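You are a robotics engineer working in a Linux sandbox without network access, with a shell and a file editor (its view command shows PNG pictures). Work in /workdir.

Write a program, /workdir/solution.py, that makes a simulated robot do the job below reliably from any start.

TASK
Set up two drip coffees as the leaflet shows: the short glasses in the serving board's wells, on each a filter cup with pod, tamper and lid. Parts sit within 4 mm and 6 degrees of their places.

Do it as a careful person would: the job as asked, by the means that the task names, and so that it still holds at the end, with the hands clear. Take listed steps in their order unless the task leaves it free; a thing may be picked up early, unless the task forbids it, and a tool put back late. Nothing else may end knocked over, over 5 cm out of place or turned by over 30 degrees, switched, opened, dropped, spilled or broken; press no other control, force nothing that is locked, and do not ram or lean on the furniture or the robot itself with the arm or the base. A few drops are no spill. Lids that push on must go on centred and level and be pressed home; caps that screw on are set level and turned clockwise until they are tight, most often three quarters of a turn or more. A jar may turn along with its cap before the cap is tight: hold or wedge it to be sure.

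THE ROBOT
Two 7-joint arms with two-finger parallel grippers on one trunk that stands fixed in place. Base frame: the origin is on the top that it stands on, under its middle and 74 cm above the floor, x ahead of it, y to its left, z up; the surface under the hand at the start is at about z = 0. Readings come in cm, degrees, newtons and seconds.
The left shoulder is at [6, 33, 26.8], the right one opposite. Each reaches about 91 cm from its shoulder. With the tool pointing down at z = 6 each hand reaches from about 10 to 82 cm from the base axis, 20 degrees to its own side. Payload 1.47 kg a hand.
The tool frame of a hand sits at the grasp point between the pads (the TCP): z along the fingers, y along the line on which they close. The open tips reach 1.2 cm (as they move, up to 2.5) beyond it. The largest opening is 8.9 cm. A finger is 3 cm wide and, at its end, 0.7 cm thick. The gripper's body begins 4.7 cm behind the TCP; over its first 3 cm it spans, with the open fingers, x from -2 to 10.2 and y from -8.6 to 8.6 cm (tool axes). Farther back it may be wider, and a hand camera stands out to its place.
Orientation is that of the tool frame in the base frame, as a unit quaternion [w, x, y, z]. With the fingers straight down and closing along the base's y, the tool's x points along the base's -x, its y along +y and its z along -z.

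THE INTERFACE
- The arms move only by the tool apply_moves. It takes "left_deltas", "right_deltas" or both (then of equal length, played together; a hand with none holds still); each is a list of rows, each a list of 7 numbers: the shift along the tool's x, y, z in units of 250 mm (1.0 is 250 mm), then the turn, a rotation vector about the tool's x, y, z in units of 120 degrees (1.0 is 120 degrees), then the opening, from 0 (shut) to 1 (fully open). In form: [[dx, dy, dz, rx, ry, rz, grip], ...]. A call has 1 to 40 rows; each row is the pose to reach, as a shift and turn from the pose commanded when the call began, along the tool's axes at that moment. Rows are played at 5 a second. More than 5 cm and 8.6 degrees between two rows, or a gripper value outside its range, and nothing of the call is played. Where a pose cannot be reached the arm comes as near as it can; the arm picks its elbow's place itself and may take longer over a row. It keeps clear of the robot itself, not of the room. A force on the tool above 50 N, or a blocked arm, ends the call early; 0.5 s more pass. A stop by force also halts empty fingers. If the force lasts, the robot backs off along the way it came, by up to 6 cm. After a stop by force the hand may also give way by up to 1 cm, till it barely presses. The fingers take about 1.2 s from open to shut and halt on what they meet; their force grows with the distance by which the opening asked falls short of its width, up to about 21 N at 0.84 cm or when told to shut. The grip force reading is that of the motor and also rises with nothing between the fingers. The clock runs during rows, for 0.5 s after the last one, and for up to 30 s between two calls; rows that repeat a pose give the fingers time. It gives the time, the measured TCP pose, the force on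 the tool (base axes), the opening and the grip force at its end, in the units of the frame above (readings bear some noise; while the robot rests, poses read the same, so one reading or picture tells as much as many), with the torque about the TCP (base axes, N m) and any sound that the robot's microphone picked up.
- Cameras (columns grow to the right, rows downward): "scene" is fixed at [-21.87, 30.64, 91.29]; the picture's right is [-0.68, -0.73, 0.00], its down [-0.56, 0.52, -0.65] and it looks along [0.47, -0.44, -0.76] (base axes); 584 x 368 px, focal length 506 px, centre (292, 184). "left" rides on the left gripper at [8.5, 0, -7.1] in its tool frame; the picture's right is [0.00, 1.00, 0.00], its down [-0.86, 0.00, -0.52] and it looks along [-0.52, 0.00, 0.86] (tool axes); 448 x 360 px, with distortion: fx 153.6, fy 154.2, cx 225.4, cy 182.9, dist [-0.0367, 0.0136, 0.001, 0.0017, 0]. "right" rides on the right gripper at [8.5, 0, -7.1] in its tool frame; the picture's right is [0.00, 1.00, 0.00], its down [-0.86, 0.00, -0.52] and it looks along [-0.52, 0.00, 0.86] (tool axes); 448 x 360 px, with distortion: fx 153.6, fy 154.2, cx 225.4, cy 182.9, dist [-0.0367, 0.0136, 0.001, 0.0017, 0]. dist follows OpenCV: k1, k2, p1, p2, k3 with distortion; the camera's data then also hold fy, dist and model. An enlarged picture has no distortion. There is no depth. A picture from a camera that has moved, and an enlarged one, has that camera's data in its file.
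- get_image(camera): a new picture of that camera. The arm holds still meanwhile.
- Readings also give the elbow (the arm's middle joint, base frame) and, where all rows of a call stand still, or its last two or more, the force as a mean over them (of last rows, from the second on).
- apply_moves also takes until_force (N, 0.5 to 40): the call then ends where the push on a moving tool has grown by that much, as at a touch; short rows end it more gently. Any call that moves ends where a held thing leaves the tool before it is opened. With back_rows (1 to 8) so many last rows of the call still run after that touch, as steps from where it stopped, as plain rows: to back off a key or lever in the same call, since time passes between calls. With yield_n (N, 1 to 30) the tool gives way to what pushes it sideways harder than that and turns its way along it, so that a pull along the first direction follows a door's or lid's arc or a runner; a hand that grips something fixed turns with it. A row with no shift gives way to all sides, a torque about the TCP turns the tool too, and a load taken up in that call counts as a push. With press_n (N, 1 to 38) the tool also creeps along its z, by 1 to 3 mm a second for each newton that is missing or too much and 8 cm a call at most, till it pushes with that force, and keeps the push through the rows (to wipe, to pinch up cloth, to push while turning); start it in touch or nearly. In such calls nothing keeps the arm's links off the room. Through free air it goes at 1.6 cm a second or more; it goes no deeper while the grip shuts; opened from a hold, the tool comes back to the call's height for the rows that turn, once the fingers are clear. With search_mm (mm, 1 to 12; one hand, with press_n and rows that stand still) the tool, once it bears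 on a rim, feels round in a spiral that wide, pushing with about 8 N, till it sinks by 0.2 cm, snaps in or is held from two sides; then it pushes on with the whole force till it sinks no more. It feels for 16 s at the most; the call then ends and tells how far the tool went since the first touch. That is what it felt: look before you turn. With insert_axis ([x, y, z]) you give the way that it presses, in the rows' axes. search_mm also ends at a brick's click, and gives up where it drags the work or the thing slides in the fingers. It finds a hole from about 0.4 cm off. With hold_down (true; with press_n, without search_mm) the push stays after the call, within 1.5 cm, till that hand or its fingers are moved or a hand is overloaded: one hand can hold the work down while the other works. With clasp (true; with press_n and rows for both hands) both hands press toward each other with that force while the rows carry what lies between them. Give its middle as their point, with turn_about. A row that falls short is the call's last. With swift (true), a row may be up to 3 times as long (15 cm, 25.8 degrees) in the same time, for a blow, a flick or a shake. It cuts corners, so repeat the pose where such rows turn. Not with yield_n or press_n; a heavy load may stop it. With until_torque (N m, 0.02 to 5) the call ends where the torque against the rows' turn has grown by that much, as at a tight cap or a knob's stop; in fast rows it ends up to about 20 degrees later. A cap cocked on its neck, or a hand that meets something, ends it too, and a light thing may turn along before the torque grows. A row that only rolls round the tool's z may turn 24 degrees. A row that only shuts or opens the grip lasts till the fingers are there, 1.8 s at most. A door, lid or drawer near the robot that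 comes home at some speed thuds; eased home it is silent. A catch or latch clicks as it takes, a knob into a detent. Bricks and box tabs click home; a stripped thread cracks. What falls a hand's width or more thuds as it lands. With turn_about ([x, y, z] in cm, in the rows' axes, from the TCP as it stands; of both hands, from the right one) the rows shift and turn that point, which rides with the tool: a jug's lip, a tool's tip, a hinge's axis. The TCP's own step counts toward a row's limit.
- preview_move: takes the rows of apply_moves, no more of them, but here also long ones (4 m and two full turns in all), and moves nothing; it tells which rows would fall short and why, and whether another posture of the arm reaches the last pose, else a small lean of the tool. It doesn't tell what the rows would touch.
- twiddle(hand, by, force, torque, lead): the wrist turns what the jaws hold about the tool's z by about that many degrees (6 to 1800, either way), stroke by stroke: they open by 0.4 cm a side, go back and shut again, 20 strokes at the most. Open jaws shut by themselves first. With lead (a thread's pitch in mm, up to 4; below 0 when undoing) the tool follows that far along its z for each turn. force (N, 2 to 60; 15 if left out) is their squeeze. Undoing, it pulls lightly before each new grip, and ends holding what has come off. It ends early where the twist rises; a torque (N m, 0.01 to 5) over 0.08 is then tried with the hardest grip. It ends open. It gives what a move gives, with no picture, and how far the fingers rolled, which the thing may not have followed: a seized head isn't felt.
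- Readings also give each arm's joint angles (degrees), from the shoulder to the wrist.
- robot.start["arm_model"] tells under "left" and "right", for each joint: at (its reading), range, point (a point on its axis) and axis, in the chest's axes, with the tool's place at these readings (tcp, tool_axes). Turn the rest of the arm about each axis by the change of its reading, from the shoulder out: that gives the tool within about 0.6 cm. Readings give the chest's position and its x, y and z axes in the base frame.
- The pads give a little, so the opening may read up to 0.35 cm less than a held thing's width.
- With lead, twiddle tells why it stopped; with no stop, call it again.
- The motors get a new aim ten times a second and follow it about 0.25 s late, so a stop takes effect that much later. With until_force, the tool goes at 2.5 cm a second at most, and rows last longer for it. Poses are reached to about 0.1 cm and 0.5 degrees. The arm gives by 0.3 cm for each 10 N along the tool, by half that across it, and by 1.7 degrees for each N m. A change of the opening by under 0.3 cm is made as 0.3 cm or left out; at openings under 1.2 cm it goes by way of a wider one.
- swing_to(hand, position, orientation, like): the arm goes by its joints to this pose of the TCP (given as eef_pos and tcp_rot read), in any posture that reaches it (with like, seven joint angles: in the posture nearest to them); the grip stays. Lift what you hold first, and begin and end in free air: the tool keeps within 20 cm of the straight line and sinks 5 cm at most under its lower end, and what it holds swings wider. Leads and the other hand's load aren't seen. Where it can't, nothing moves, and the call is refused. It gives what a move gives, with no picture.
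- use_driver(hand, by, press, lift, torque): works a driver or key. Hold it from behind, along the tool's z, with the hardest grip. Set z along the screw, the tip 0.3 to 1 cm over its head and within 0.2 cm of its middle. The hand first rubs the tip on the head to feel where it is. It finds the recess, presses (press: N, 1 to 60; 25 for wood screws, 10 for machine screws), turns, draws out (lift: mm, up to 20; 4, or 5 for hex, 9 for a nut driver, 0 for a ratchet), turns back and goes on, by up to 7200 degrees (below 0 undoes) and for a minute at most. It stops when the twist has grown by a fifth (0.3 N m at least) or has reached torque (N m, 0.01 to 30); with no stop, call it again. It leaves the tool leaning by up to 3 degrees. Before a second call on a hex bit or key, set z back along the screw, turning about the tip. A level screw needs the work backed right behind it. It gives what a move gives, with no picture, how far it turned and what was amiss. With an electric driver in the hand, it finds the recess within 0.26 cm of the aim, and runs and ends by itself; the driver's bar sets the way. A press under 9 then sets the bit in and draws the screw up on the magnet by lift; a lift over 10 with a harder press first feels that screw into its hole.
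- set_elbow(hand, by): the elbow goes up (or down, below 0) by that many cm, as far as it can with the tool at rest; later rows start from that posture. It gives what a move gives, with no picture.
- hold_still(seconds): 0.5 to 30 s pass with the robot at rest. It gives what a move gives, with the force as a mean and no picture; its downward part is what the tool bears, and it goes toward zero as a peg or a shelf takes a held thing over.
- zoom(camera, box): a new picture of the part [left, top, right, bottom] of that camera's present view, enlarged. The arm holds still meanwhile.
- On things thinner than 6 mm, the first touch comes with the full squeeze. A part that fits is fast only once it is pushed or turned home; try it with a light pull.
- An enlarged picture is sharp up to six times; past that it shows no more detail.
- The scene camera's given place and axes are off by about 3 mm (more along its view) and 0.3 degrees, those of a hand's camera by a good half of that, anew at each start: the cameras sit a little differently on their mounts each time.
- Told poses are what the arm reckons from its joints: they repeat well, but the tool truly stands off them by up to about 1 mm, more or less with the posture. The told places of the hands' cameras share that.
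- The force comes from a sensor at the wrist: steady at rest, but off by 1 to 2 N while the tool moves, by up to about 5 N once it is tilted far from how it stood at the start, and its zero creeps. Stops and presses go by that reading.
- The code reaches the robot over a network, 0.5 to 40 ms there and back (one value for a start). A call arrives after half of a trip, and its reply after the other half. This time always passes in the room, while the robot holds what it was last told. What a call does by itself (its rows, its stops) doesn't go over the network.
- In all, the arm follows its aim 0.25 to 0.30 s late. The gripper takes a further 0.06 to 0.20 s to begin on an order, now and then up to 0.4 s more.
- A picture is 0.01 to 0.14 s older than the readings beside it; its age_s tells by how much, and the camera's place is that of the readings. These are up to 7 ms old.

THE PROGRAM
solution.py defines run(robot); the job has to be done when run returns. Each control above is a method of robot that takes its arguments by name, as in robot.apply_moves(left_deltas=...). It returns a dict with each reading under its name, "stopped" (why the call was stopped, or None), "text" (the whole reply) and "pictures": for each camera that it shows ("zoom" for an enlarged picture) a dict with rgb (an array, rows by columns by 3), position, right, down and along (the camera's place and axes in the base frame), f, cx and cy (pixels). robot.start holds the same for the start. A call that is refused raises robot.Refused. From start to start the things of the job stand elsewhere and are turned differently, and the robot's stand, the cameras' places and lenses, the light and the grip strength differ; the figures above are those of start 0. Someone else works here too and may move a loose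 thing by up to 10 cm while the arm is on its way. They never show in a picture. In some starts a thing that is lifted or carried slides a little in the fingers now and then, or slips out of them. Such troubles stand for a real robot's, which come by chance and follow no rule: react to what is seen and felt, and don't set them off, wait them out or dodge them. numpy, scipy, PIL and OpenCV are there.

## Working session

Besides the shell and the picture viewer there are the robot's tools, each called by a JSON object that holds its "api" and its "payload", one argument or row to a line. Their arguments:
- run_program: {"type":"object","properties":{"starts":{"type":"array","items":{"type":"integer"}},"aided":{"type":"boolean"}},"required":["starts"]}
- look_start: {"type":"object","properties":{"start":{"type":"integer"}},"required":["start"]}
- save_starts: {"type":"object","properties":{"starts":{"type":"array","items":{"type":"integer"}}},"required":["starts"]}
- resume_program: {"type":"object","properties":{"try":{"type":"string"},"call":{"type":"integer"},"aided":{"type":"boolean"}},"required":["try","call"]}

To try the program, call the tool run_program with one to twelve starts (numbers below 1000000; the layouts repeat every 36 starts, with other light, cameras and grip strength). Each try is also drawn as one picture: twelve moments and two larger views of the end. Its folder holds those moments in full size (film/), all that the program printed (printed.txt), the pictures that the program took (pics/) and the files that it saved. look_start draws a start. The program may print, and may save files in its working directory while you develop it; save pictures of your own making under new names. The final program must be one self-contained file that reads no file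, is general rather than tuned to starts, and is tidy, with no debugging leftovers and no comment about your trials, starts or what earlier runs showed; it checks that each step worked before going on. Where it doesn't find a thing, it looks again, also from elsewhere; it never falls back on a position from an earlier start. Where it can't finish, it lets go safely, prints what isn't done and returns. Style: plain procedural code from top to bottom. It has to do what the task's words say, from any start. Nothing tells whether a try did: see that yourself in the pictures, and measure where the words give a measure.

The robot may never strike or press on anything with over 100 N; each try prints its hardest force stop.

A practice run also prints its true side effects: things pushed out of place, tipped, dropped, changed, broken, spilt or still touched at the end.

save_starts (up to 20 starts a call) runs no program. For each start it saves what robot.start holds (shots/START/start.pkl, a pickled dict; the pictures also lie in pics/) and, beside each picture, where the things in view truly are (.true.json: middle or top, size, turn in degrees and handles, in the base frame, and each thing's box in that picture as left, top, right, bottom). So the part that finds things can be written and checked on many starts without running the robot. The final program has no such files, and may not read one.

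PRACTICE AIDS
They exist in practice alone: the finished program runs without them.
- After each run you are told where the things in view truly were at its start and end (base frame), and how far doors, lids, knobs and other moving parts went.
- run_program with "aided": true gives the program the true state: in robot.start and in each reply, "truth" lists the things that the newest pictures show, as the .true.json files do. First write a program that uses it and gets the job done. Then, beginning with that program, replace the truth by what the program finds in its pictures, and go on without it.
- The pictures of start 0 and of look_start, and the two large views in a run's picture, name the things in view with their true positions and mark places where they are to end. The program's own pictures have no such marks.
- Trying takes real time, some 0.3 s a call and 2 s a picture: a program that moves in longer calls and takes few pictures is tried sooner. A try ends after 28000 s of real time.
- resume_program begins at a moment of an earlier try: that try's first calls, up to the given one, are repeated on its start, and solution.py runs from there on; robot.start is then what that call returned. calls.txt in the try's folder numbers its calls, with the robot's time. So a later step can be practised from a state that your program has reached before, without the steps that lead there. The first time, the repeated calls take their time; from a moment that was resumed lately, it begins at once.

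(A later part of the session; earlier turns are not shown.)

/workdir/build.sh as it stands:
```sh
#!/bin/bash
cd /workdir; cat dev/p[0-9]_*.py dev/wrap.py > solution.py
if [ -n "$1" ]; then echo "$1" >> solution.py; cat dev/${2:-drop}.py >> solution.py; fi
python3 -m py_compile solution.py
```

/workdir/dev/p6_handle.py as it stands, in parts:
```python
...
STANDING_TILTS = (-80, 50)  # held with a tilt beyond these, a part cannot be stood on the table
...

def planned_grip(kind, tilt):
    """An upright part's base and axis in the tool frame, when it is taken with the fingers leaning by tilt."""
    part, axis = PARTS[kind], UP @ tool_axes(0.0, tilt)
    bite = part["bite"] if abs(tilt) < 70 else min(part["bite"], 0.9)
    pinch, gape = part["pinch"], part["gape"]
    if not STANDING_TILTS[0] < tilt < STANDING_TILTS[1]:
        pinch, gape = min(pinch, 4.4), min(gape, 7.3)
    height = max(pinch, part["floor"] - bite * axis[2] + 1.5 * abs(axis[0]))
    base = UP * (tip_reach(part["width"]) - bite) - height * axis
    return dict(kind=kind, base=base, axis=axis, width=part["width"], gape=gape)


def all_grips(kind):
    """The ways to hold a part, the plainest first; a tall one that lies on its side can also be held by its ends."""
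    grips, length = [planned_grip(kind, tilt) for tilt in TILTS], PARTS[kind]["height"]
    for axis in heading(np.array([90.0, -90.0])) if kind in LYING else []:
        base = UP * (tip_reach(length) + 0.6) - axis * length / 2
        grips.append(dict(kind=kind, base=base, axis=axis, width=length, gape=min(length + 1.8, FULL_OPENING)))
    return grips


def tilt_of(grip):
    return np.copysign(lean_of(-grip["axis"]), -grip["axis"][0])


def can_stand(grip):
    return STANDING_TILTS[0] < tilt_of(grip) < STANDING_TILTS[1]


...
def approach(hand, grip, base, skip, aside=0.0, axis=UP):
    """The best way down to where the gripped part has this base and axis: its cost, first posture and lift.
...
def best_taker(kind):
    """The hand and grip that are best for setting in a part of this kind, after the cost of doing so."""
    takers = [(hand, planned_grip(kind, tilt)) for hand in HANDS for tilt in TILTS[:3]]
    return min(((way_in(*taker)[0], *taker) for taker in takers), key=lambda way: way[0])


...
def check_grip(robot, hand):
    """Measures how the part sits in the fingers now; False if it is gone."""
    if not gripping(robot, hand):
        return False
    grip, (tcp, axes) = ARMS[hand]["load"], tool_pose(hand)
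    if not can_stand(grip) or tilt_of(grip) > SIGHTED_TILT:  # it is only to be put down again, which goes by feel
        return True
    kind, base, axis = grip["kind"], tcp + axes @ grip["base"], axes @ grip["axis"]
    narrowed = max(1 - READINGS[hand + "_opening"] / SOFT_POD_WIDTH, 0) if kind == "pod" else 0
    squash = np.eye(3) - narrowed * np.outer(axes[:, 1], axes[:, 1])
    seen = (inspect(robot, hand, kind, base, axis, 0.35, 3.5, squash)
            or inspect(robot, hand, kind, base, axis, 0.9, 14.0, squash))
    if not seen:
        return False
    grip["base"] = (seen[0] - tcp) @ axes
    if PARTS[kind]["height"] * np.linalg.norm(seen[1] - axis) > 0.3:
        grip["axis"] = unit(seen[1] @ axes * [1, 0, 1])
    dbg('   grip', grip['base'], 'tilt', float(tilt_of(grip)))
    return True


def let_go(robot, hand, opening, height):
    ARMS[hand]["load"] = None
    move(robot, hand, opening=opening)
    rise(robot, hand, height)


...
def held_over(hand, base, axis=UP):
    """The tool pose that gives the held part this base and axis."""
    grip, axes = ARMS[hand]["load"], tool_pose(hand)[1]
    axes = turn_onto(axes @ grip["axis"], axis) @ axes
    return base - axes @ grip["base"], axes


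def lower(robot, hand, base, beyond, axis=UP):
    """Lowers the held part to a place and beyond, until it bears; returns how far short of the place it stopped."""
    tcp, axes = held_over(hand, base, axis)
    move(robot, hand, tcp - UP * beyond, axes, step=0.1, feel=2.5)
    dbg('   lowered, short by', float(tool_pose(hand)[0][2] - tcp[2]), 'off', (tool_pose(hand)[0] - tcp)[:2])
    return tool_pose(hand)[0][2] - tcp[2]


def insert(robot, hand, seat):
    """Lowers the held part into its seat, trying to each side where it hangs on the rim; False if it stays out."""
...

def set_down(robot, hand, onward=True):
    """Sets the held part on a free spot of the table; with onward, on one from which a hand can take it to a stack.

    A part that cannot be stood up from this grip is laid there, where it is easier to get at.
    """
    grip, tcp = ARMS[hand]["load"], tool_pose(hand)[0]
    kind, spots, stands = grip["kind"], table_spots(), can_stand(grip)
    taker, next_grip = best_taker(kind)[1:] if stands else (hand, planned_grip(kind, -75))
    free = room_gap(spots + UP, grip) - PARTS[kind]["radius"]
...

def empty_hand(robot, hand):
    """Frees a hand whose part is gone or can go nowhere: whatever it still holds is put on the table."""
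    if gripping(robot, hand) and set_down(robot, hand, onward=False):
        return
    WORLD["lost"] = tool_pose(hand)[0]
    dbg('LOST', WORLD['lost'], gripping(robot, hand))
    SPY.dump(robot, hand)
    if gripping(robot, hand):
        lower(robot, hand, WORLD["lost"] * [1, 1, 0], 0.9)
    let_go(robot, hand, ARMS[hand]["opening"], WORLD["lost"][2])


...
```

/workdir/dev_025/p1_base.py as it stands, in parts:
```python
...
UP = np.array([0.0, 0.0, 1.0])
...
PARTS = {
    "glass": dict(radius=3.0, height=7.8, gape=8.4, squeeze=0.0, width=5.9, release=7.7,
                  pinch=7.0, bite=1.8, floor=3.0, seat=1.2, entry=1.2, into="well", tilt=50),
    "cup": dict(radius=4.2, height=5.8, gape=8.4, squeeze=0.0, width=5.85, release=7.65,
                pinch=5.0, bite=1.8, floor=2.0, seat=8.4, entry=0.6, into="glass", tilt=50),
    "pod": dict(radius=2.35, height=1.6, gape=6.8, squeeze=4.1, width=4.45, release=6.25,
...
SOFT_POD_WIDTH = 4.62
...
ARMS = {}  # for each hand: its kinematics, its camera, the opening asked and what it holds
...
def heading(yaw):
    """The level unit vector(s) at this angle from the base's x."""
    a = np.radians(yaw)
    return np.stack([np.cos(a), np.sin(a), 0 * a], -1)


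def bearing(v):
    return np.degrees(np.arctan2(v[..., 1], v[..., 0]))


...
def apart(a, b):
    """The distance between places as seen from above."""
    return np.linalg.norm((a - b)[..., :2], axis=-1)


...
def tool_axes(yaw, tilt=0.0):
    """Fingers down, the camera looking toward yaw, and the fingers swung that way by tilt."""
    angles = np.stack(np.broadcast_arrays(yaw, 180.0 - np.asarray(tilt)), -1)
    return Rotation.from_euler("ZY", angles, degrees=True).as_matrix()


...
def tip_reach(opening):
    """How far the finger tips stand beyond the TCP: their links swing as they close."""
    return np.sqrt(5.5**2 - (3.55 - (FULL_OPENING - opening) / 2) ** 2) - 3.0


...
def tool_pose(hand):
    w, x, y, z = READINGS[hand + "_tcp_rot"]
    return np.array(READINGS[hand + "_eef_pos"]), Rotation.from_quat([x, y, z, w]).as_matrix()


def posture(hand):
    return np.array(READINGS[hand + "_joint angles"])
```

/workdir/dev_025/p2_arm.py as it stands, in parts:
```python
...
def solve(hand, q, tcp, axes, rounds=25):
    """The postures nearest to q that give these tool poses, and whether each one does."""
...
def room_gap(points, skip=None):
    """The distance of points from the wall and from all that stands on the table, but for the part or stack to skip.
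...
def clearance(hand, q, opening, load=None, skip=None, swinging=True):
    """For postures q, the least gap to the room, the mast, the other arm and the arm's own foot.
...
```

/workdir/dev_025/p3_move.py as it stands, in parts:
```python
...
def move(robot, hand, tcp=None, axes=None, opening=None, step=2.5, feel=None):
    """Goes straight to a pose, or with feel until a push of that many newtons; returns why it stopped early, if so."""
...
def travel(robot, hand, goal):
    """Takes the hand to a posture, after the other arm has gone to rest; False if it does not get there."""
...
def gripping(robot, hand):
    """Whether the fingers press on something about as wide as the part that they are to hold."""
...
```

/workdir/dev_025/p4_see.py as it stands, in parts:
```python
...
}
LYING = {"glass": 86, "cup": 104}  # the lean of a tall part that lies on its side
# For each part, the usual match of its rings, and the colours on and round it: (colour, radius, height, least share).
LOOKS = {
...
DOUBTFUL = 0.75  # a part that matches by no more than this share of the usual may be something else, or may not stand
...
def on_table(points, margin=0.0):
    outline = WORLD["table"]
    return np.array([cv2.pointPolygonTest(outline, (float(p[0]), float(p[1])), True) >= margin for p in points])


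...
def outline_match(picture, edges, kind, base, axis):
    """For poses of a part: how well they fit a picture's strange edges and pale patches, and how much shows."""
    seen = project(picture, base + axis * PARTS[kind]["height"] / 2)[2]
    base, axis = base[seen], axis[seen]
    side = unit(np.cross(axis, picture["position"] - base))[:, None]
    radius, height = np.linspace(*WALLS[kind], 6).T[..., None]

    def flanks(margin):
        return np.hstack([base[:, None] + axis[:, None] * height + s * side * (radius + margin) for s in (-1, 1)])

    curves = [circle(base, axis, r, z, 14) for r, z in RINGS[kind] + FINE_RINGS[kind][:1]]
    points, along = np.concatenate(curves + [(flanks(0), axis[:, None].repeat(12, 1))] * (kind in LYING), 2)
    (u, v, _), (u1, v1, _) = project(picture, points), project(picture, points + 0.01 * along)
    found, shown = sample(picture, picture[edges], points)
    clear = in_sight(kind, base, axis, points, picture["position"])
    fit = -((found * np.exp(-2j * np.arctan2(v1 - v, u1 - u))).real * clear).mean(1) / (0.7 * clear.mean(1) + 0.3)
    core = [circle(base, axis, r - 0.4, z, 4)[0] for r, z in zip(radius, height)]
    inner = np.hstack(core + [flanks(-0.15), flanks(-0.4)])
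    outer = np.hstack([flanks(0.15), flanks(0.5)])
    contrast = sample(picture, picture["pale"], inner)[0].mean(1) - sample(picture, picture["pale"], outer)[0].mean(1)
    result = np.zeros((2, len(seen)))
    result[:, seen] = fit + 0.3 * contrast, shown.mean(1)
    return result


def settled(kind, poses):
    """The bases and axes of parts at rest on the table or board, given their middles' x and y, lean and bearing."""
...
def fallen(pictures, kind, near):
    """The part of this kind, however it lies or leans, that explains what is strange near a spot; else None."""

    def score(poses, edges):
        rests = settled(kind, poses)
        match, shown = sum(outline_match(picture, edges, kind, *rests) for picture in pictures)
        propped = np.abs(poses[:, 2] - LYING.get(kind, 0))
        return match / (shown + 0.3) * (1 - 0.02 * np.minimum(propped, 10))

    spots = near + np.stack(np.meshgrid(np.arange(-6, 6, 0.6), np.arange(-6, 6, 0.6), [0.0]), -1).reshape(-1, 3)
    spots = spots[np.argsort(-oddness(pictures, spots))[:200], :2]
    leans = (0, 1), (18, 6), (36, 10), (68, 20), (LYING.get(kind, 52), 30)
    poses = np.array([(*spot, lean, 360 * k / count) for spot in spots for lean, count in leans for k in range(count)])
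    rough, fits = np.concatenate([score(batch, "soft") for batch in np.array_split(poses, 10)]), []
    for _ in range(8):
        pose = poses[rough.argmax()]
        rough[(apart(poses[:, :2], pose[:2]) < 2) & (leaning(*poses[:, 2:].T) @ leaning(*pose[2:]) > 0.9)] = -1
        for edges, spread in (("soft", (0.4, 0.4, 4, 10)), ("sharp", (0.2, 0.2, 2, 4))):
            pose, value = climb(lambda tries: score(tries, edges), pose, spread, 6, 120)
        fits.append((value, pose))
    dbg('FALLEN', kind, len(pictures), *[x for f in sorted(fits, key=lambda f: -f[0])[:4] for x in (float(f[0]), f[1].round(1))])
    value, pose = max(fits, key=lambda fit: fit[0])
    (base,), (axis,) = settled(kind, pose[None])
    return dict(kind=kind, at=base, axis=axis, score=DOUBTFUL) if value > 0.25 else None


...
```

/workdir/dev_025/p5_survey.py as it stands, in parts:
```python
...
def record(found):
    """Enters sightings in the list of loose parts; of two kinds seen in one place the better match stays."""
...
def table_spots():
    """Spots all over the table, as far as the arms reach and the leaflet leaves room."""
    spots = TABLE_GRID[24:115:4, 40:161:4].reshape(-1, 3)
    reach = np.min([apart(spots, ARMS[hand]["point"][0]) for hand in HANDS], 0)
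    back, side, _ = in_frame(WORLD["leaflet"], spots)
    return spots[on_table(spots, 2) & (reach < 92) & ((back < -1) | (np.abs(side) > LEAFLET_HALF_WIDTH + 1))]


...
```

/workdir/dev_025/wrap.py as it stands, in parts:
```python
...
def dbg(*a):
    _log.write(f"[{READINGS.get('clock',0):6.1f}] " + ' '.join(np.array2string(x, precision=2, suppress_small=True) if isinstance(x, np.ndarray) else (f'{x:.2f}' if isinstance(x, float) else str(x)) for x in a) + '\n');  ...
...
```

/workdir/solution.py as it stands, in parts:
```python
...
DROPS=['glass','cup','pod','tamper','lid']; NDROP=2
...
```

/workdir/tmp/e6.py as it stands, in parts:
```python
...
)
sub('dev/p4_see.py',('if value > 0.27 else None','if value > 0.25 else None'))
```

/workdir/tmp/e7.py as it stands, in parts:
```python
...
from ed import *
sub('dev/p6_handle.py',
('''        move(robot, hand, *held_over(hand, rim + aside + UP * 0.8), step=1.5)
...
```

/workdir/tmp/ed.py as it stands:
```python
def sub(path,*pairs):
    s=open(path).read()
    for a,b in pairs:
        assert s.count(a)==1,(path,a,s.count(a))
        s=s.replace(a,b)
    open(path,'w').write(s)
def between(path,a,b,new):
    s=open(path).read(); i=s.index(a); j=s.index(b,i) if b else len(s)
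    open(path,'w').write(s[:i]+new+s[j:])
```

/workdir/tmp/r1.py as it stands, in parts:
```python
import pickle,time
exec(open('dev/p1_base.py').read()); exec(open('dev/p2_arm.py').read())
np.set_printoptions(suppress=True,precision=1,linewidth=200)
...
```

```bash
cd /workdir && rm -rf dev_027 && cp -r dev dev_027 && grep -n "LYING" dev/p*.py | cut -c1-150 && cat > tmp/e8.py <<'E'
import sys; sys.path.insert(0,'tmp')
from ed import *
sub('dev/p4_see.py',
('''LYING = {"glass": 86, "cup": 104}  # the lean of a tall part that lies on its side
''',''),
('(kind in LYING), 2)','(kind in TALL), 2)'),
('''        propped = np.abs(poses[:, 2] - LYING.get(kind, 0))
''','''        propped = np.abs(poses[:, 2:3] - [0, lying, 180]).min(1)
'''),
('''    """The part of this kind, however it lies or leans, that explains what is strange near a spot; else None."""

''','''    """The part of this kind, however it lies or leans, that explains what is strange near a spot; else None."""
    lying = TIPPED[kind]["lean"]

'''),
('''    leans = (0, 1), (18, 6), (36, 10), (68, 20), (LYING.get(kind, 52), 30)
''','''    leans = [(0, 1), (18, 6), (36, 10), (lying, 30)] + [(68, 20), (179, 1)] * (kind in TALL)
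'''),
('if value > 0.25 else None','if value > TIPPED[kind]["match"] else None'),
)
sub('dev/p1_base.py',
('''SOFT_POD_WIDTH''','''# For a part that has tipped over: the lean at which it rests, the least match by which it is known, and how it is held
# in a grip from which it cannot be stood up.
TIPPED = {
    "glass": dict(lean=86, match=0.25, pinch=4.4, width=5.5, gape=7.3),
    "cup": dict(lean=104, match=0.3, pinch=4.4, width=5.7, gape=7.3),
    "pod": dict(lean=90, match=0.38, pinch=0.8, width=4.45, gape=6.8),
    "tamper": dict(lean=123, match=0.38, pinch=0.2, width=4.7, gape=6.8),
    "lid": dict(lean=138, match=0.38, pinch=0.8, width=6.1, gape=8.2),
}
TALL = ("glass", "cup")
SOFT_POD_WIDTH'''))
between('dev/p6_handle.py','def planned_grip','def all_grips','''def planned_grip(kind, tilt):
    """An upright part's base and axis in the tool frame, when it is taken with the fingers leaning by tilt."""
    part, axis = PARTS[kind], UP @ tool_axes(0.0, tilt)
    bite = part["bite"] if abs(tilt) < 70 else min(part["bite"], 0.9)
    height = max(part["pinch"], part["floor"] - bite * axis[2] + 1.5 * abs(axis[0]))
    if not STANDING_TILTS[0] < tilt < STANDING_TILTS[1]:
        part, height = TIPPED[kind], TIPPED[kind]["pinch"]
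    base = UP * (tip_reach(part["width"]) - bite) - height * axis
    return dict(kind=kind, base=base, axis=axis, width=part["width"], gape=part["gape"])


''')
sub('dev/p6_handle.py',('if kind in LYING else []','if kind in TALL else []'))
between('dev/p6_handle.py','def set_down','def empty_hand','''def ways_to_rest(hand, grip, spot):
    """The poses (base, axis) in which a held part can be let go at a spot, each with the loose part that it then is.

    If it cannot be stood up from this grip, a tall part is laid on its side, and a flat one is leant on its rim, from
    where it settles on its underside.
    """
    kind, outward = grip["kind"], bearing(spot - ARMS[hand]["point"][0])
    standing = dict(kind=kind, at=spot, axis=UP, score=1.5)
    if can_stand(grip):
        return [(spot, UP, standing)]
    leans = [TIPPED[kind]["lean"]] if kind in TALL else [40, 52, 64]
    poses = np.array([(*spot[:2], lean, outward + turn) for lean in leans for turn in (50, -50, 130, -130)])
    return [(base, axis, dict(kind=kind, at=base, axis=axis, score=DOUBTFUL) if kind in TALL else standing)
            for base, axis in zip(*settled(kind, poses))]


def set_down(robot, hand, onward=True):
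    """Sets the held part on a free spot of the table; with onward, on one from which a hand can take it further."""
    grip, tcp = ARMS[hand]["load"], tool_pose(hand)[0]
    kind, spots, stands = grip["kind"], table_spots(), can_stand(grip)
    taker, next_grip = (hand, planned_grip(kind, -75)) if kind in TALL and not stands else best_taker(kind)[1:]
    free = room_gap(spots + UP, grip) - PARTS[kind]["radius"]
    awkward = apart(spots, tcp) / 8 + 3 * np.maximum(9 - free, 0)
    for h, radius in [(hand, 46 + abs(tilt_of(grip)) / 2 * stands)] + [(taker, 46)] * onward:
        awkward += np.maximum(np.abs(apart(spots, ARMS[h]["point"][0]) - radius) - 9, 0)
    usable = np.flatnonzero((free > 2.5) & on_table(spots, 8) & (apart(spots, np.zeros(3)) > 18))
    ways = []
    for spot in spots[usable[np.argsort(awkward[usable])[:30]]]:
        for base, axis, part in ways_to_rest(hand, grip, spot):
            cost, q, _ = approach(hand, grip, base, grip, axis=axis)
            if onward and np.isfinite(cost):
                cost += approach(taker, next_grip, part["at"], grip, axis=part["axis"])[0]
            ways.append((cost, q, base, axis, part))
        if min(way[0] for way in ways) < 2.5 + (abs(tilt_of(grip)) + abs(tilt_of(next_grip)) * onward) / 12:
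            break
    for cost, q, base, axis, part in sorted(ways, key=lambda way: way[0])[:3]:
        if np.isfinite(cost) and gripping(robot, hand) and travel(robot, hand, q):
            top = tool_pose(hand)[0][2]
            dbg('RELAY', base, axis, cost)
            move(robot, hand, *held_over(hand, base + UP * 1.5, axis), step=1.5)
            check_grip(robot, hand)
            lower(robot, hand, base, 0.9, axis)
            let_go(robot, hand, grip["gape"], top)
            record([part])
            return True
    return False


''')
E
python3 tmp/e8.py; cat tmp/ed.py; grep -n "^def " dev/p6_handle.py | head -30; grep -h -A3 "see [cg].* pick pic.*t[0-9][0-9]\+$" runs/0{19,20,21,22,24,25}*/dev.log | grep -o "op[0-9.]* [12][0-9].[0-9]N" | cut -d' ' -f1 | sort | tr '\n' ' '
```

```text
dev/p4_see.py:30:LYING = {"glass": 86, "cup": 104}  # the lean of a tall part that lies on its side
dev/p4_see.py:294:    points, along = np.concatenate(curves + [(flanks(0), axis[:, None].repeat(12, 1))] * (kind in LYING), 2)
dev/p4_see.py:332:        propped = np.abs(poses[:, 2] - LYING.get(kind, 0))
dev/p4_see.py:337:    leans = (0, 1), (18, 6), (36, 10), (68, 20), (LYING.get(kind, 52), 30)
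dev/p6_handle.py:28:    for axis in heading(np.array([90.0, -90.0])) if kind in LYING else []:
dev/p6_handle.py:326:        lying = np.array([(*spot[:2], LYING.get(kind, 0), outward + turn) for turn in (50, -50)])
def sub(path,*pairs):
    s=open(path).read()
    for a,b in pairs:
        assert s.count(a)==1,(path,a,s.count(a))
        s=s.replace(a,b)
    open(path,'w').write(s)
def between(path,a,b,new):
    s=open(path).read(); i=s.index(a); j=s.index(b,i) if b else len(s)
    open(path,'w').write(s[:i]+new+s[j:])
13:def planned_grip(kind, tilt):
24:def all_grips(kind):
33:def tilt_of(grip):
37:def can_stand(grip):
41:def turn_onto(axis, goal):
47:def tips_below(axes, opening):
52:def approach(hand, grip, base, skip, aside=0.0, axis=UP):
72:def seat_of(stack, kind):
76:def way_in(hand, grip):
84:def best_taker(kind):
90:def choose(kind):
108:def inspect(robot, hand, kind, base, axis=UP, shift=0.4, tilt=4.0, squash=np.eye(3)):
117:def check_grip(robot, hand):
138:def let_go(robot, hand, opening, height):
144:def room_at(hand, tcp, axes, opening, skip):
149:def grasp(robot, hand, grip, base, axes, top):
160:def pick(robot, hand, part, grip, q):
189:def held_over(hand, base, axis=UP):
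196:def lower(robot, hand, base, beyond, axis=UP):
204:def insert(robot, hand, seat):
224:def look_into_stack(robot, hand, kind, seat, view):
230:def has_colours(robot, hand, kind, base):
237:def centre(robot, hand, stack, grip, axes, view, seen, goal, leeway):
260:def set_in(robot, hand, stack, q, lift):
309:def ways_to_rest(hand, grip, spot):
325:def set_down(robot, hand, onward=True):
357:def empty_hand(robot, hand):
369:def deliver(robot, hand):
385:def do_step(robot, kind):
404:def make_coffees(robot):
op0.0 op5.59 op5.64 op5.64 op5.64 op5.72 op5.72 op5.76 op5.76 op5.79 op5.79 op5.79 op5.79 op5.8 op5.8 op5.83 op5.83 op5.83 op5.83 op5.83 op5.83 op5.84 op5.84 op5.84 op5.84 op5.84 op5.84 op5.87 op5.87 op5.88 op5.88 op5.89 op5.89 op5.92 op5.92 op5.92 op5.92 op5.92 op5.92 op5.93 op5.93 op5.93 op5.93 op5.95 op5.95 op5.95 op5.95 op5.95 op5.95 op5.95 op5.95 op5.95 op5.95 op5.95 op5.95 op5.95 op5.95 op5.96 op5.96 op5.96 op5.96 op5.96 op5.96 op5.96 op5.96 op5.96 op5.96 op5.96 op5.96 op5.96 op5.97 op5.97 op7.75 op7.75 op7.75 op7.75 op7.75 op7.75 op7.8 op7.8 op7.8 op7.8 op7.8 op7.8 op7.8 op7.8 op7.81 op7.81 op7.81 op7.81 op7.84 op7.84 op7.84 op7.84 
```

```bash
cd /workdir && sed -i 's/pinch=4.4, width=5.5, /pinch=4.4, width=5.65, /; s/pinch=4.4, width=5.7, /pinch=4.4, width=5.8, /' dev/p1_base.py && cat > dev/drop3.py <<'E'

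# ---- dev harness: lets a part fall so that it flips
_pick = pick
_rng = np.random.default_rng()
_todo = list(DROPS)
def pick(robot, hand, part, grip, q):
    ok = _pick(robot, hand, part, grip, q)
    kind = part['kind']
    if ok and kind in _todo and part['axis'] is UP:
        tcp, axes = tool_pose(hand)
        for k in range(80):
            ang = _rng.uniform(*DROP_TILT[kind]) * _rng.choice([-1, 1])
            a2 = Rotation.from_euler('z', _rng.uniform(-50, 50), degrees=True).as_matrix() @ axes @ Rotation.from_euler('y', ang, degrees=True).as_matrix()
            to = tcp + heading(_rng.uniform(0, 360)) * _rng.uniform(0, 6 + k / 5) + UP * _rng.uniform(2, 6 + k / 8)
            qq, good = posture(hand), True
            rv = Rotation.from_matrix(axes.T @ a2).as_rotvec()
            for t in np.linspace(0.1, 1, 10):
                qq, g = solve(hand, qq, tcp + (to - tcp) * t, (axes @ Rotation.from_rotvec(rv * t).as_matrix())[None])
                if not (g[0] and clearance(hand, qq, ARMS[hand]['opening'], ARMS[hand]['load'], None, False)[0] > 0.5): good = False; break
            if good: break
        else: return ok
        _todo.remove(kind)
        move(robot, hand, to, a2)
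        load, ARMS[hand]['load'] = ARMS[hand]['load'], None
        move(robot, hand, opening=PARTS[kind]['gape'])
        dbg('DROP', kind, float(ang), to)
        move(robot, hand, tcp, axes)
        ARMS[hand]['load'] = load
    return ok
E
./build.sh "DROPS=['tamper','lid']; DROP_TILT=dict(tamper=(90,110),lid=(90,110))" drop3; rm -rf runs/026_*/pics
```

```text
(no output)
```

{"api": "run_program", "payload": {
  "starts": [62,63,64,65,66,67,68,69],
  "aided": true
}}

```text
start 62: the program ran to its end; ended at 478 s after 365 calls; force stops 0; side effects: none; picture: runs/028_start62/film.png
truly, at the start (base frame, cm): serving board middle [33.7, -3.8, 1.2], turned 102.0 degrees; short glass middle [36.5, 33.2, 3.9], turned 98.0 degrees; filter cup middle [28.2, 18.5, 2.9], turned -33.0 degrees; coffee pod middle [43.4, 17.4, 0.8], turned 106.0 degrees; filter lid middle [44.4, 5.1, 1.5], turned 94.0 degrees; short glass middle [18.6, -25.6, 3.9], turned 152.0 degrees; filter cup middle [37.2, -24.7, 2.9], turned -36.0 degrees; coffee pod middle [47.4, -12.7, 0.8], turned 103.0 degrees; coffee tamper middle [53.3, -22.8, 1.5], turned 151.0 degrees; filter lid middle [17.4, -3.6, 1.5], turned 54.0 degrees; coffee leaflet middle [61.8, 7.2, 13.3], turned -81.0 degrees
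truly, at the end (base frame, cm): serving board middle [33.7, -3.8, 1.2], turned 102.0 degrees; short glass middle [32.4, 2.3, 5.1], turned 47.0 degrees; filter cup middle [35.0, -9.8, 11.4], turned -64.0 degrees; filter lid middle [35.0, -9.9, 15.2], turned 79.0 degrees; short glass middle [35.1, -9.7, 5.2], turned 160.0 degrees; filter cup middle [32.4, 2.3, 11.3], turned 1.0 degrees; filter lid middle [32.4, 2.4, 15.1], turned 29.0 degrees
All parts of both coffees are set in.

start 63: the program ran to its end; ended at 440 s after 373 calls; force stops 0; side effects: none; picture: runs/028_start63/film.png
truly, at the start (base frame, cm): serving board middle [35.3, -23.1, 1.2], turned -65.0 degrees; short glass middle [29.3, -37.3, 3.9], turned -145.0 degrees; filter cup middle [12.5, -6.7, 2.9], turned 124.0 degrees; coffee pod middle [15.1, 6.9, 0.8], turned 98.0 degrees; coffee tamper middle [30.5, -5.1, 1.5], turned -66.0 degrees; filter lid middle [50.1, -39.1, 1.5], turned -161.0 degrees; short glass middle [47.4, -14.1, 3.9], turned -42.0 degrees; filter cup middle [29.7, -54.7, 2.9], turned 116.0 degrees; coffee pod middle [40.2, -49.9, 0.8], turned 90.0 degrees; coffee tamper middle [65.4, -28.6, 1.5], turned 72.0 degrees; filter lid middle [60.9, -50.1, 1.5], turned 49.0 degrees; coffee leaflet middle [59.7, 2.1, 13.3], turned -56.0 degrees
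truly, at the end (base frame, cm): serving board middle [35.3, -23.1, 1.2], turned -65.0 degrees; short glass middle [37.9, -28.8, 5.1], turned -130.0 degrees; filter cup middle [38.0, -28.7, 11.3], turned 129.0 degrees; filter lid middle [38.1, -28.7, 15.1], turned -168.0 degrees; short glass middle [32.7, -17.5, 5.1], turned -34.0 degrees; filter cup middle [32.9, -17.4, 11.3], turned -174.0 degrees; filter lid middle [32.9, -17.4, 15.1], turned 174.0 degrees
All parts of both coffees are set in.

start 64: the program ran to its end; ended at 497 s after 383 calls; force stops 0; side effects: none; picture: runs/028_start64/film.png
truly, at the start (base frame, cm): serving board middle [28.6, -13.9, 1.2], turned -81.0 degrees; short glass middle [13.7, -5.9, 3.9], turned 130.0 degrees; filter cup middle [36.3, 18.1, 2.9], turned -8.0 degrees; coffee pod middle [32.7, 8.2, 0.8], turned 6.0 degrees; coffee tamper middle [21.9, 3.6, 1.5], turned -107.0 degrees; filter lid middle [41.1, -3.9, 1.5], turned -134.0 degrees; short glass middle [21.4, -36.0, 3.9], turned -94.0 degrees; filter cup middle [6.3, -44.9, 2.9], turned -5.0 degrees; coffee pod middle [46.7, -30.8, 0.8], turned 61.0 degrees; coffee tamper middle [16.9, -21.4, 1.5], turned -12.0 degrees; filter lid middle [43.2, -20.7, 1.5], turned -11.0 degrees; coffee leaflet middle [62.5, -9.6, 13.3], turned -82.0 degrees
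truly, at the end (base frame, cm): serving board middle [28.6, -13.9, 1.2], turned -81.0 degrees; short glass middle [27.6, -7.7, 5.1], turned 145.0 degrees; filter cup middle [29.5, -19.9, 11.3], turned -38.0 degrees; filter lid middle [29.6, -19.9, 15.1], turned 177.0 degrees; short glass middle [29.7, -20.0, 5.1], turned -49.0 degrees; filter cup middle [27.7, -7.8, 11.3], turned 123.0 degrees; filter lid middle [27.7, -7.8, 15.1], turned -19.0 degrees
All parts of both coffees are set in.

start 65: the program ran to its end; ended at 452 s after 341 calls; force stops 0; side effects: none; picture: runs/028_start65/film.png
truly, at the start (base frame, cm): serving board middle [53.2, -3.8, 1.2], turned -180.0 degrees; short glass middle [66.6, -22.6, 3.9], turned 105.0 degrees; filter cup middle [79.8, 7.0, 2.9], turned 139.0 degrees; coffee pod middle [49.2, 13.3, 0.8], turned -139.0 degrees; coffee tamper middle [57.5, -20.1, 1.5], turned -148.0 degrees; filter lid middle [72.1, -6.8, 1.5], turned -85.0 degrees; short glass middle [67.6, 7.4, 3.9], turned 172.0 degrees; filter cup middle [20.2, 0.2, 2.9], turned 20.0 degrees; coffee pod middle [19.3, -10.9, 0.8], turned -119.0 degrees; coffee tamper middle [30.2, 0.4, 1.5], turned -174.0 degrees; filter lid middle [38.8, -15.8, 1.5], turned 50.0 degrees; coffee leaflet middle [56.0, -39.8, 13.3], turned 166.0 degrees
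truly, at the end (base frame, cm): serving board middle [53.2, -3.8, 1.2], turned -180.0 degrees; short glass middle [46.9, -3.7, 5.1], turned 136.0 degrees; filter cup middle [47.0, -3.7, 11.3], turned 116.0 degrees; filter lid middle [59.3, -3.7, 15.1], turned -77.0 degrees; short glass middle [59.4, -3.7, 5.1], turned 157.0 degrees; filter cup middle [59.4, -3.7, 11.3], turned -18.0 degrees; filter lid middle [47.0, -3.8, 15.1], turned 115.0 degrees; coffee leaflet middle [56.0, -39.8, 13.3], turned 166.0 degrees
All parts of both coffees are set in.

start 66: the program ran to its end; ended at 452 s after 348 calls; force stops 0; side effects: none; picture: runs/028_start66/film.png
truly, at the start (base frame, cm): serving board middle [46.2, -14.8, 1.2], turned -73.0 degrees; short glass middle [28.4, -2.2, 3.9], turned -27.0 degrees; filter cup middle [13.0, -5.3, 2.9], turned -71.0 degrees; coffee pod middle [32.1, 16.0, 0.8], turned 176.0 degrees; coffee tamper middle [47.2, 5.3, 1.5], turned 2.0 degrees; filter lid middle [23.2, 19.5, 1.5], turned 172.0 degrees; short glass middle [67.3, -22.2, 3.9], turned -66.0 degrees; filter cup middle [82.1, -24.7, 2.9], turned -157.0 degrees; coffee pod middle [66.6, -5.8, 0.8], turned -179.0 degrees; coffee tamper middle [81.0, -7.1, 1.5], turned -55.0 degrees; filter lid middle [65.2, 6.3, 1.5], turned 168.0 degrees; coffee leaflet middle [58.7, 28.4, 13.3], turned -3.0 degrees
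truly, at the end (base frame, cm): serving board middle [46.2, -14.8, 1.2], turned -73.0 degrees; short glass middle [48.0, -20.7, 5.1], turned -20.0 degrees; filter cup middle [48.0, -20.6, 11.3], turned -70.0 degrees; filter lid middle [44.4, -8.8, 15.1], turned 127.0 degrees; short glass middle [44.4, -8.8, 5.1], turned -44.0 degrees; filter cup middle [44.4, -8.8, 11.3], turned -119.0 degrees; filter lid middle [48.0, -20.7, 15.1], turned 153.0 degrees; coffee leaflet middle [58.7, 28.4, 13.3], turned -3.0 degrees
All parts of both coffees are set in.

start 67: the program ran to its end; ended at 462 s after 322 calls; force stops 0; side effects: none; picture: runs/028_start67/film.png
truly, at the start (base frame, cm): serving board middle [60.9, 14.2, 1.2], turned -160.0 degrees; short glass middle [79.1, 0.8, 3.9], turned -128.0 degrees; filter cup middle [64.2, 43.3, 2.9], turned 134.0 degrees; coffee pod middle [57.2, 31.3, 0.8], turned 94.0 degrees; coffee tamper middle [90.8, 17.1, 1.5], turned -176.0 degrees; filter lid middle [62.7, -0.4, 1.5], turned -93.0 degrees; short glass middle [39.1, 11.9, 3.9], turned -136.0 degrees; filter cup middle [26.9, 15.2, 2.9], turned -169.0 degrees; coffee pod middle [42.1, 37.8, 0.8], turned 76.0 degrees; coffee tamper middle [28.2, -5.6, 1.5], turned 4.0 degrees; filter lid middle [48.8, 27.4, 1.5], turned -165.0 degrees; coffee leaflet middle [67.4, -19.3, 13.3], turned -171.0 degrees
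truly, at the end (base frame, cm): serving board middle [60.9, 14.2, 1.2], turned -160.0 degrees; short glass middle [66.7, 16.3, 5.1], turned -91.0 degrees; filter cup middle [66.7, 16.3, 11.3], turned 39.0 degrees; coffee pod middle [66.6, 16.3, 10.0], turned 22.0 degrees; coffee tamper middle [90.8, 17.1, 1.5], turned -176.0 degrees; filter lid middle [62.7, -0.4, 1.5], turned -93.0 degrees; short glass middle [55.1, 12.2, 5.1], turned -143.0 degrees; filter cup middle [55.1, 12.3, 11.3], turned 168.0 degrees; coffee pod middle [55.1, 12.3, 10.0], turned 20.0 degrees; coffee tamper middle [27.4, -5.1, 1.5], turned -72.0 degrees; filter lid middle [48.8, 27.4, 1.5], turned -165.0 degrees
Not set in: 2 x tamper, 2 x lid

start 68: the program ran to its end; ended at 1149 s after 1032 calls; force stops 0; side effects: none; picture: runs/028_start68/film.png
truly, at the start (base frame, cm): serving board middle [32.3, -12.2, 1.2], turned -90.0 degrees; short glass middle [40.6, 10.8, 3.9], turned 17.0 degrees; filter cup middle [21.3, 12.6, 2.9], turned -123.0 degrees; coffee pod middle [14.0, -22.3, 0.8], turned 17.0 degrees; coffee tamper middle [15.5, -3.2, 1.5], turned -165.0 degrees; filter lid middle [45.0, 1.5, 1.5], turned 66.0 degrees; short glass middle [32.5, -31.7, 3.9], turned -123.0 degrees; filter cup middle [18.7, -48.7, 2.9], turned -141.0 degrees; coffee pod middle [38.6, -42.1, 0.8], turned 19.0 degrees; coffee tamper middle [30.3, -53.3, 1.5], turned -172.0 degrees; filter lid middle [45.4, -9.3, 1.5], turned -85.0 degrees; coffee leaflet middle [63.4, -29.2, 13.3], turned -83.0 degrees
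truly, at the end (base frame, cm): serving board middle [32.3, -12.2, 1.2], turned -90.0 degrees; short glass middle [32.3, -6.1, 5.1], turned 9.0 degrees; filter cup middle [32.2, -6.0, 11.3], turned -154.0 degrees; coffee tamper middle [32.4, -18.6, 12.3], turned -172.0 degrees; filter lid middle [45.0, 1.5, 1.5], turned 66.0 degrees; short glass middle [32.3, -18.4, 5.1], turned -93.0 degrees; filter cup middle [32.3, -18.5, 11.3], turned 107.0 degrees; coffee pod middle [32.2, -6.0, 10.0], turned 78.0 degrees; coffee tamper middle [39.0, -56.7, 1.5], turned -15.0 degrees; filter lid middle [45.4, -9.3, 1.5], turned -85.0 degrees
Not set in: 1 x tamper, 2 x lid

start 69: the program ran to its end; ended at 949 s after 915 calls; force stops 0; side effects: none; picture: runs/028_start69/film.png
truly, at the start (base frame, cm): serving board middle [31.2, -23.1, 1.2], turned 109.0 degrees; short glass middle [19.3, -29.8, 3.9], turned -22.0 degrees; filter cup middle [38.3, 5.8, 2.9], turned -94.0 degrees; coffee pod middle [50.3, -30.4, 0.8], turned -160.0 degrees; coffee tamper middle [15.4, -16.5, 1.5], turned 59.0 degrees; filter lid middle [24.5, -4.6, 1.5], turned -87.0 degrees; short glass middle [32.3, -44.9, 3.9], turned -87.0 degrees; filter cup middle [54.9, -52.0, 2.9], turned 29.0 degrees; coffee pod middle [5.9, -50.5, 0.8], turned -90.0 degrees; coffee tamper middle [18.8, -44.2, 1.5], turned -150.0 degrees; filter lid middle [45.1, -15.8, 1.5], turned 100.0 degrees; coffee leaflet middle [63.3, -17.4, 13.3], turned -78.0 degrees
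truly, at the end (base frame, cm): serving board middle [31.2, -23.1, 1.2], turned 109.0 degrees; short glass middle [33.2, -29.0, 5.1], turned -30.0 degrees; filter cup middle [29.3, -17.4, 11.3], turned -123.0 degrees; coffee tamper middle [33.3, -29.0, 12.3], turned 51.0 degrees; filter lid middle [24.5, -4.6, 1.5], turned -87.0 degrees; short glass middle [29.3, -17.3, 5.1], turned -27.0 degrees; filter cup middle [33.3, -29.0, 11.3], turned 59.0 degrees; coffee pod middle [29.3, -17.3, 10.0], turned 37.0 degrees; coffee tamper middle [16.2, -37.1, 1.3], turned -171.0 degrees; filter lid middle [45.1, -15.8, 1.5], turned 100.0 degrees
Not set in: 1 x tamper, 2 x lid
```

```bash
cd /workdir && ls && ls runs | tail -30 && wc -l dev/*.py && cat build.sh && cat tmp/ev2.sh
```

```text
__pycache__
build.sh
dev
dev.log
dev_023
dev_025
dev_027
pics
runs
shots
solution.py
start0
tmp
026_start82
026_start83
026_start92
026_start93
026_start94
026_start95
026_start96
026_start97
026_start98
026_start99
027_start50
027_start51
027_start52
027_start53
027_start54
027_start55
027_start56
027_start57
027_start58
027_start59
027_start60
027_start61
028_start62
028_start63
028_start64
028_start65
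028_start66
028_start67
028_start68
028_start69
   30 dev/drop.py
   18 dev/drop2.py
   29 dev/drop3.py
   41 dev/kin.py
  116 dev/p1_base.py
  194 dev/p2_arm.py
  157 dev/p3_move.py
  401 dev/p4_see.py
  170 dev/p5_survey.py
  430 dev/p6_handle.py
   70 dev/wrap.py
   48 dev/xlib.py
 1704 total
#!/bin/bash
cd /workdir; cat dev/p[0-9]_*.py dev/wrap.py > solution.py
if [ -n "$1" ]; then echo "$1" >> solution.py; cat dev/${2:-drop}.py >> solution.py; fi
python3 -m py_compile solution.py
for d in "$@"; do echo "=== $d"; grep -v "^    #\|survey\|TRUTH [lr]\|room\|real time\|^  \|^Value\|^$" $d/dev.log | sed 's/ \+/ /g; s/\[ /[/g' | cut -c1-${W:-170}; done
```

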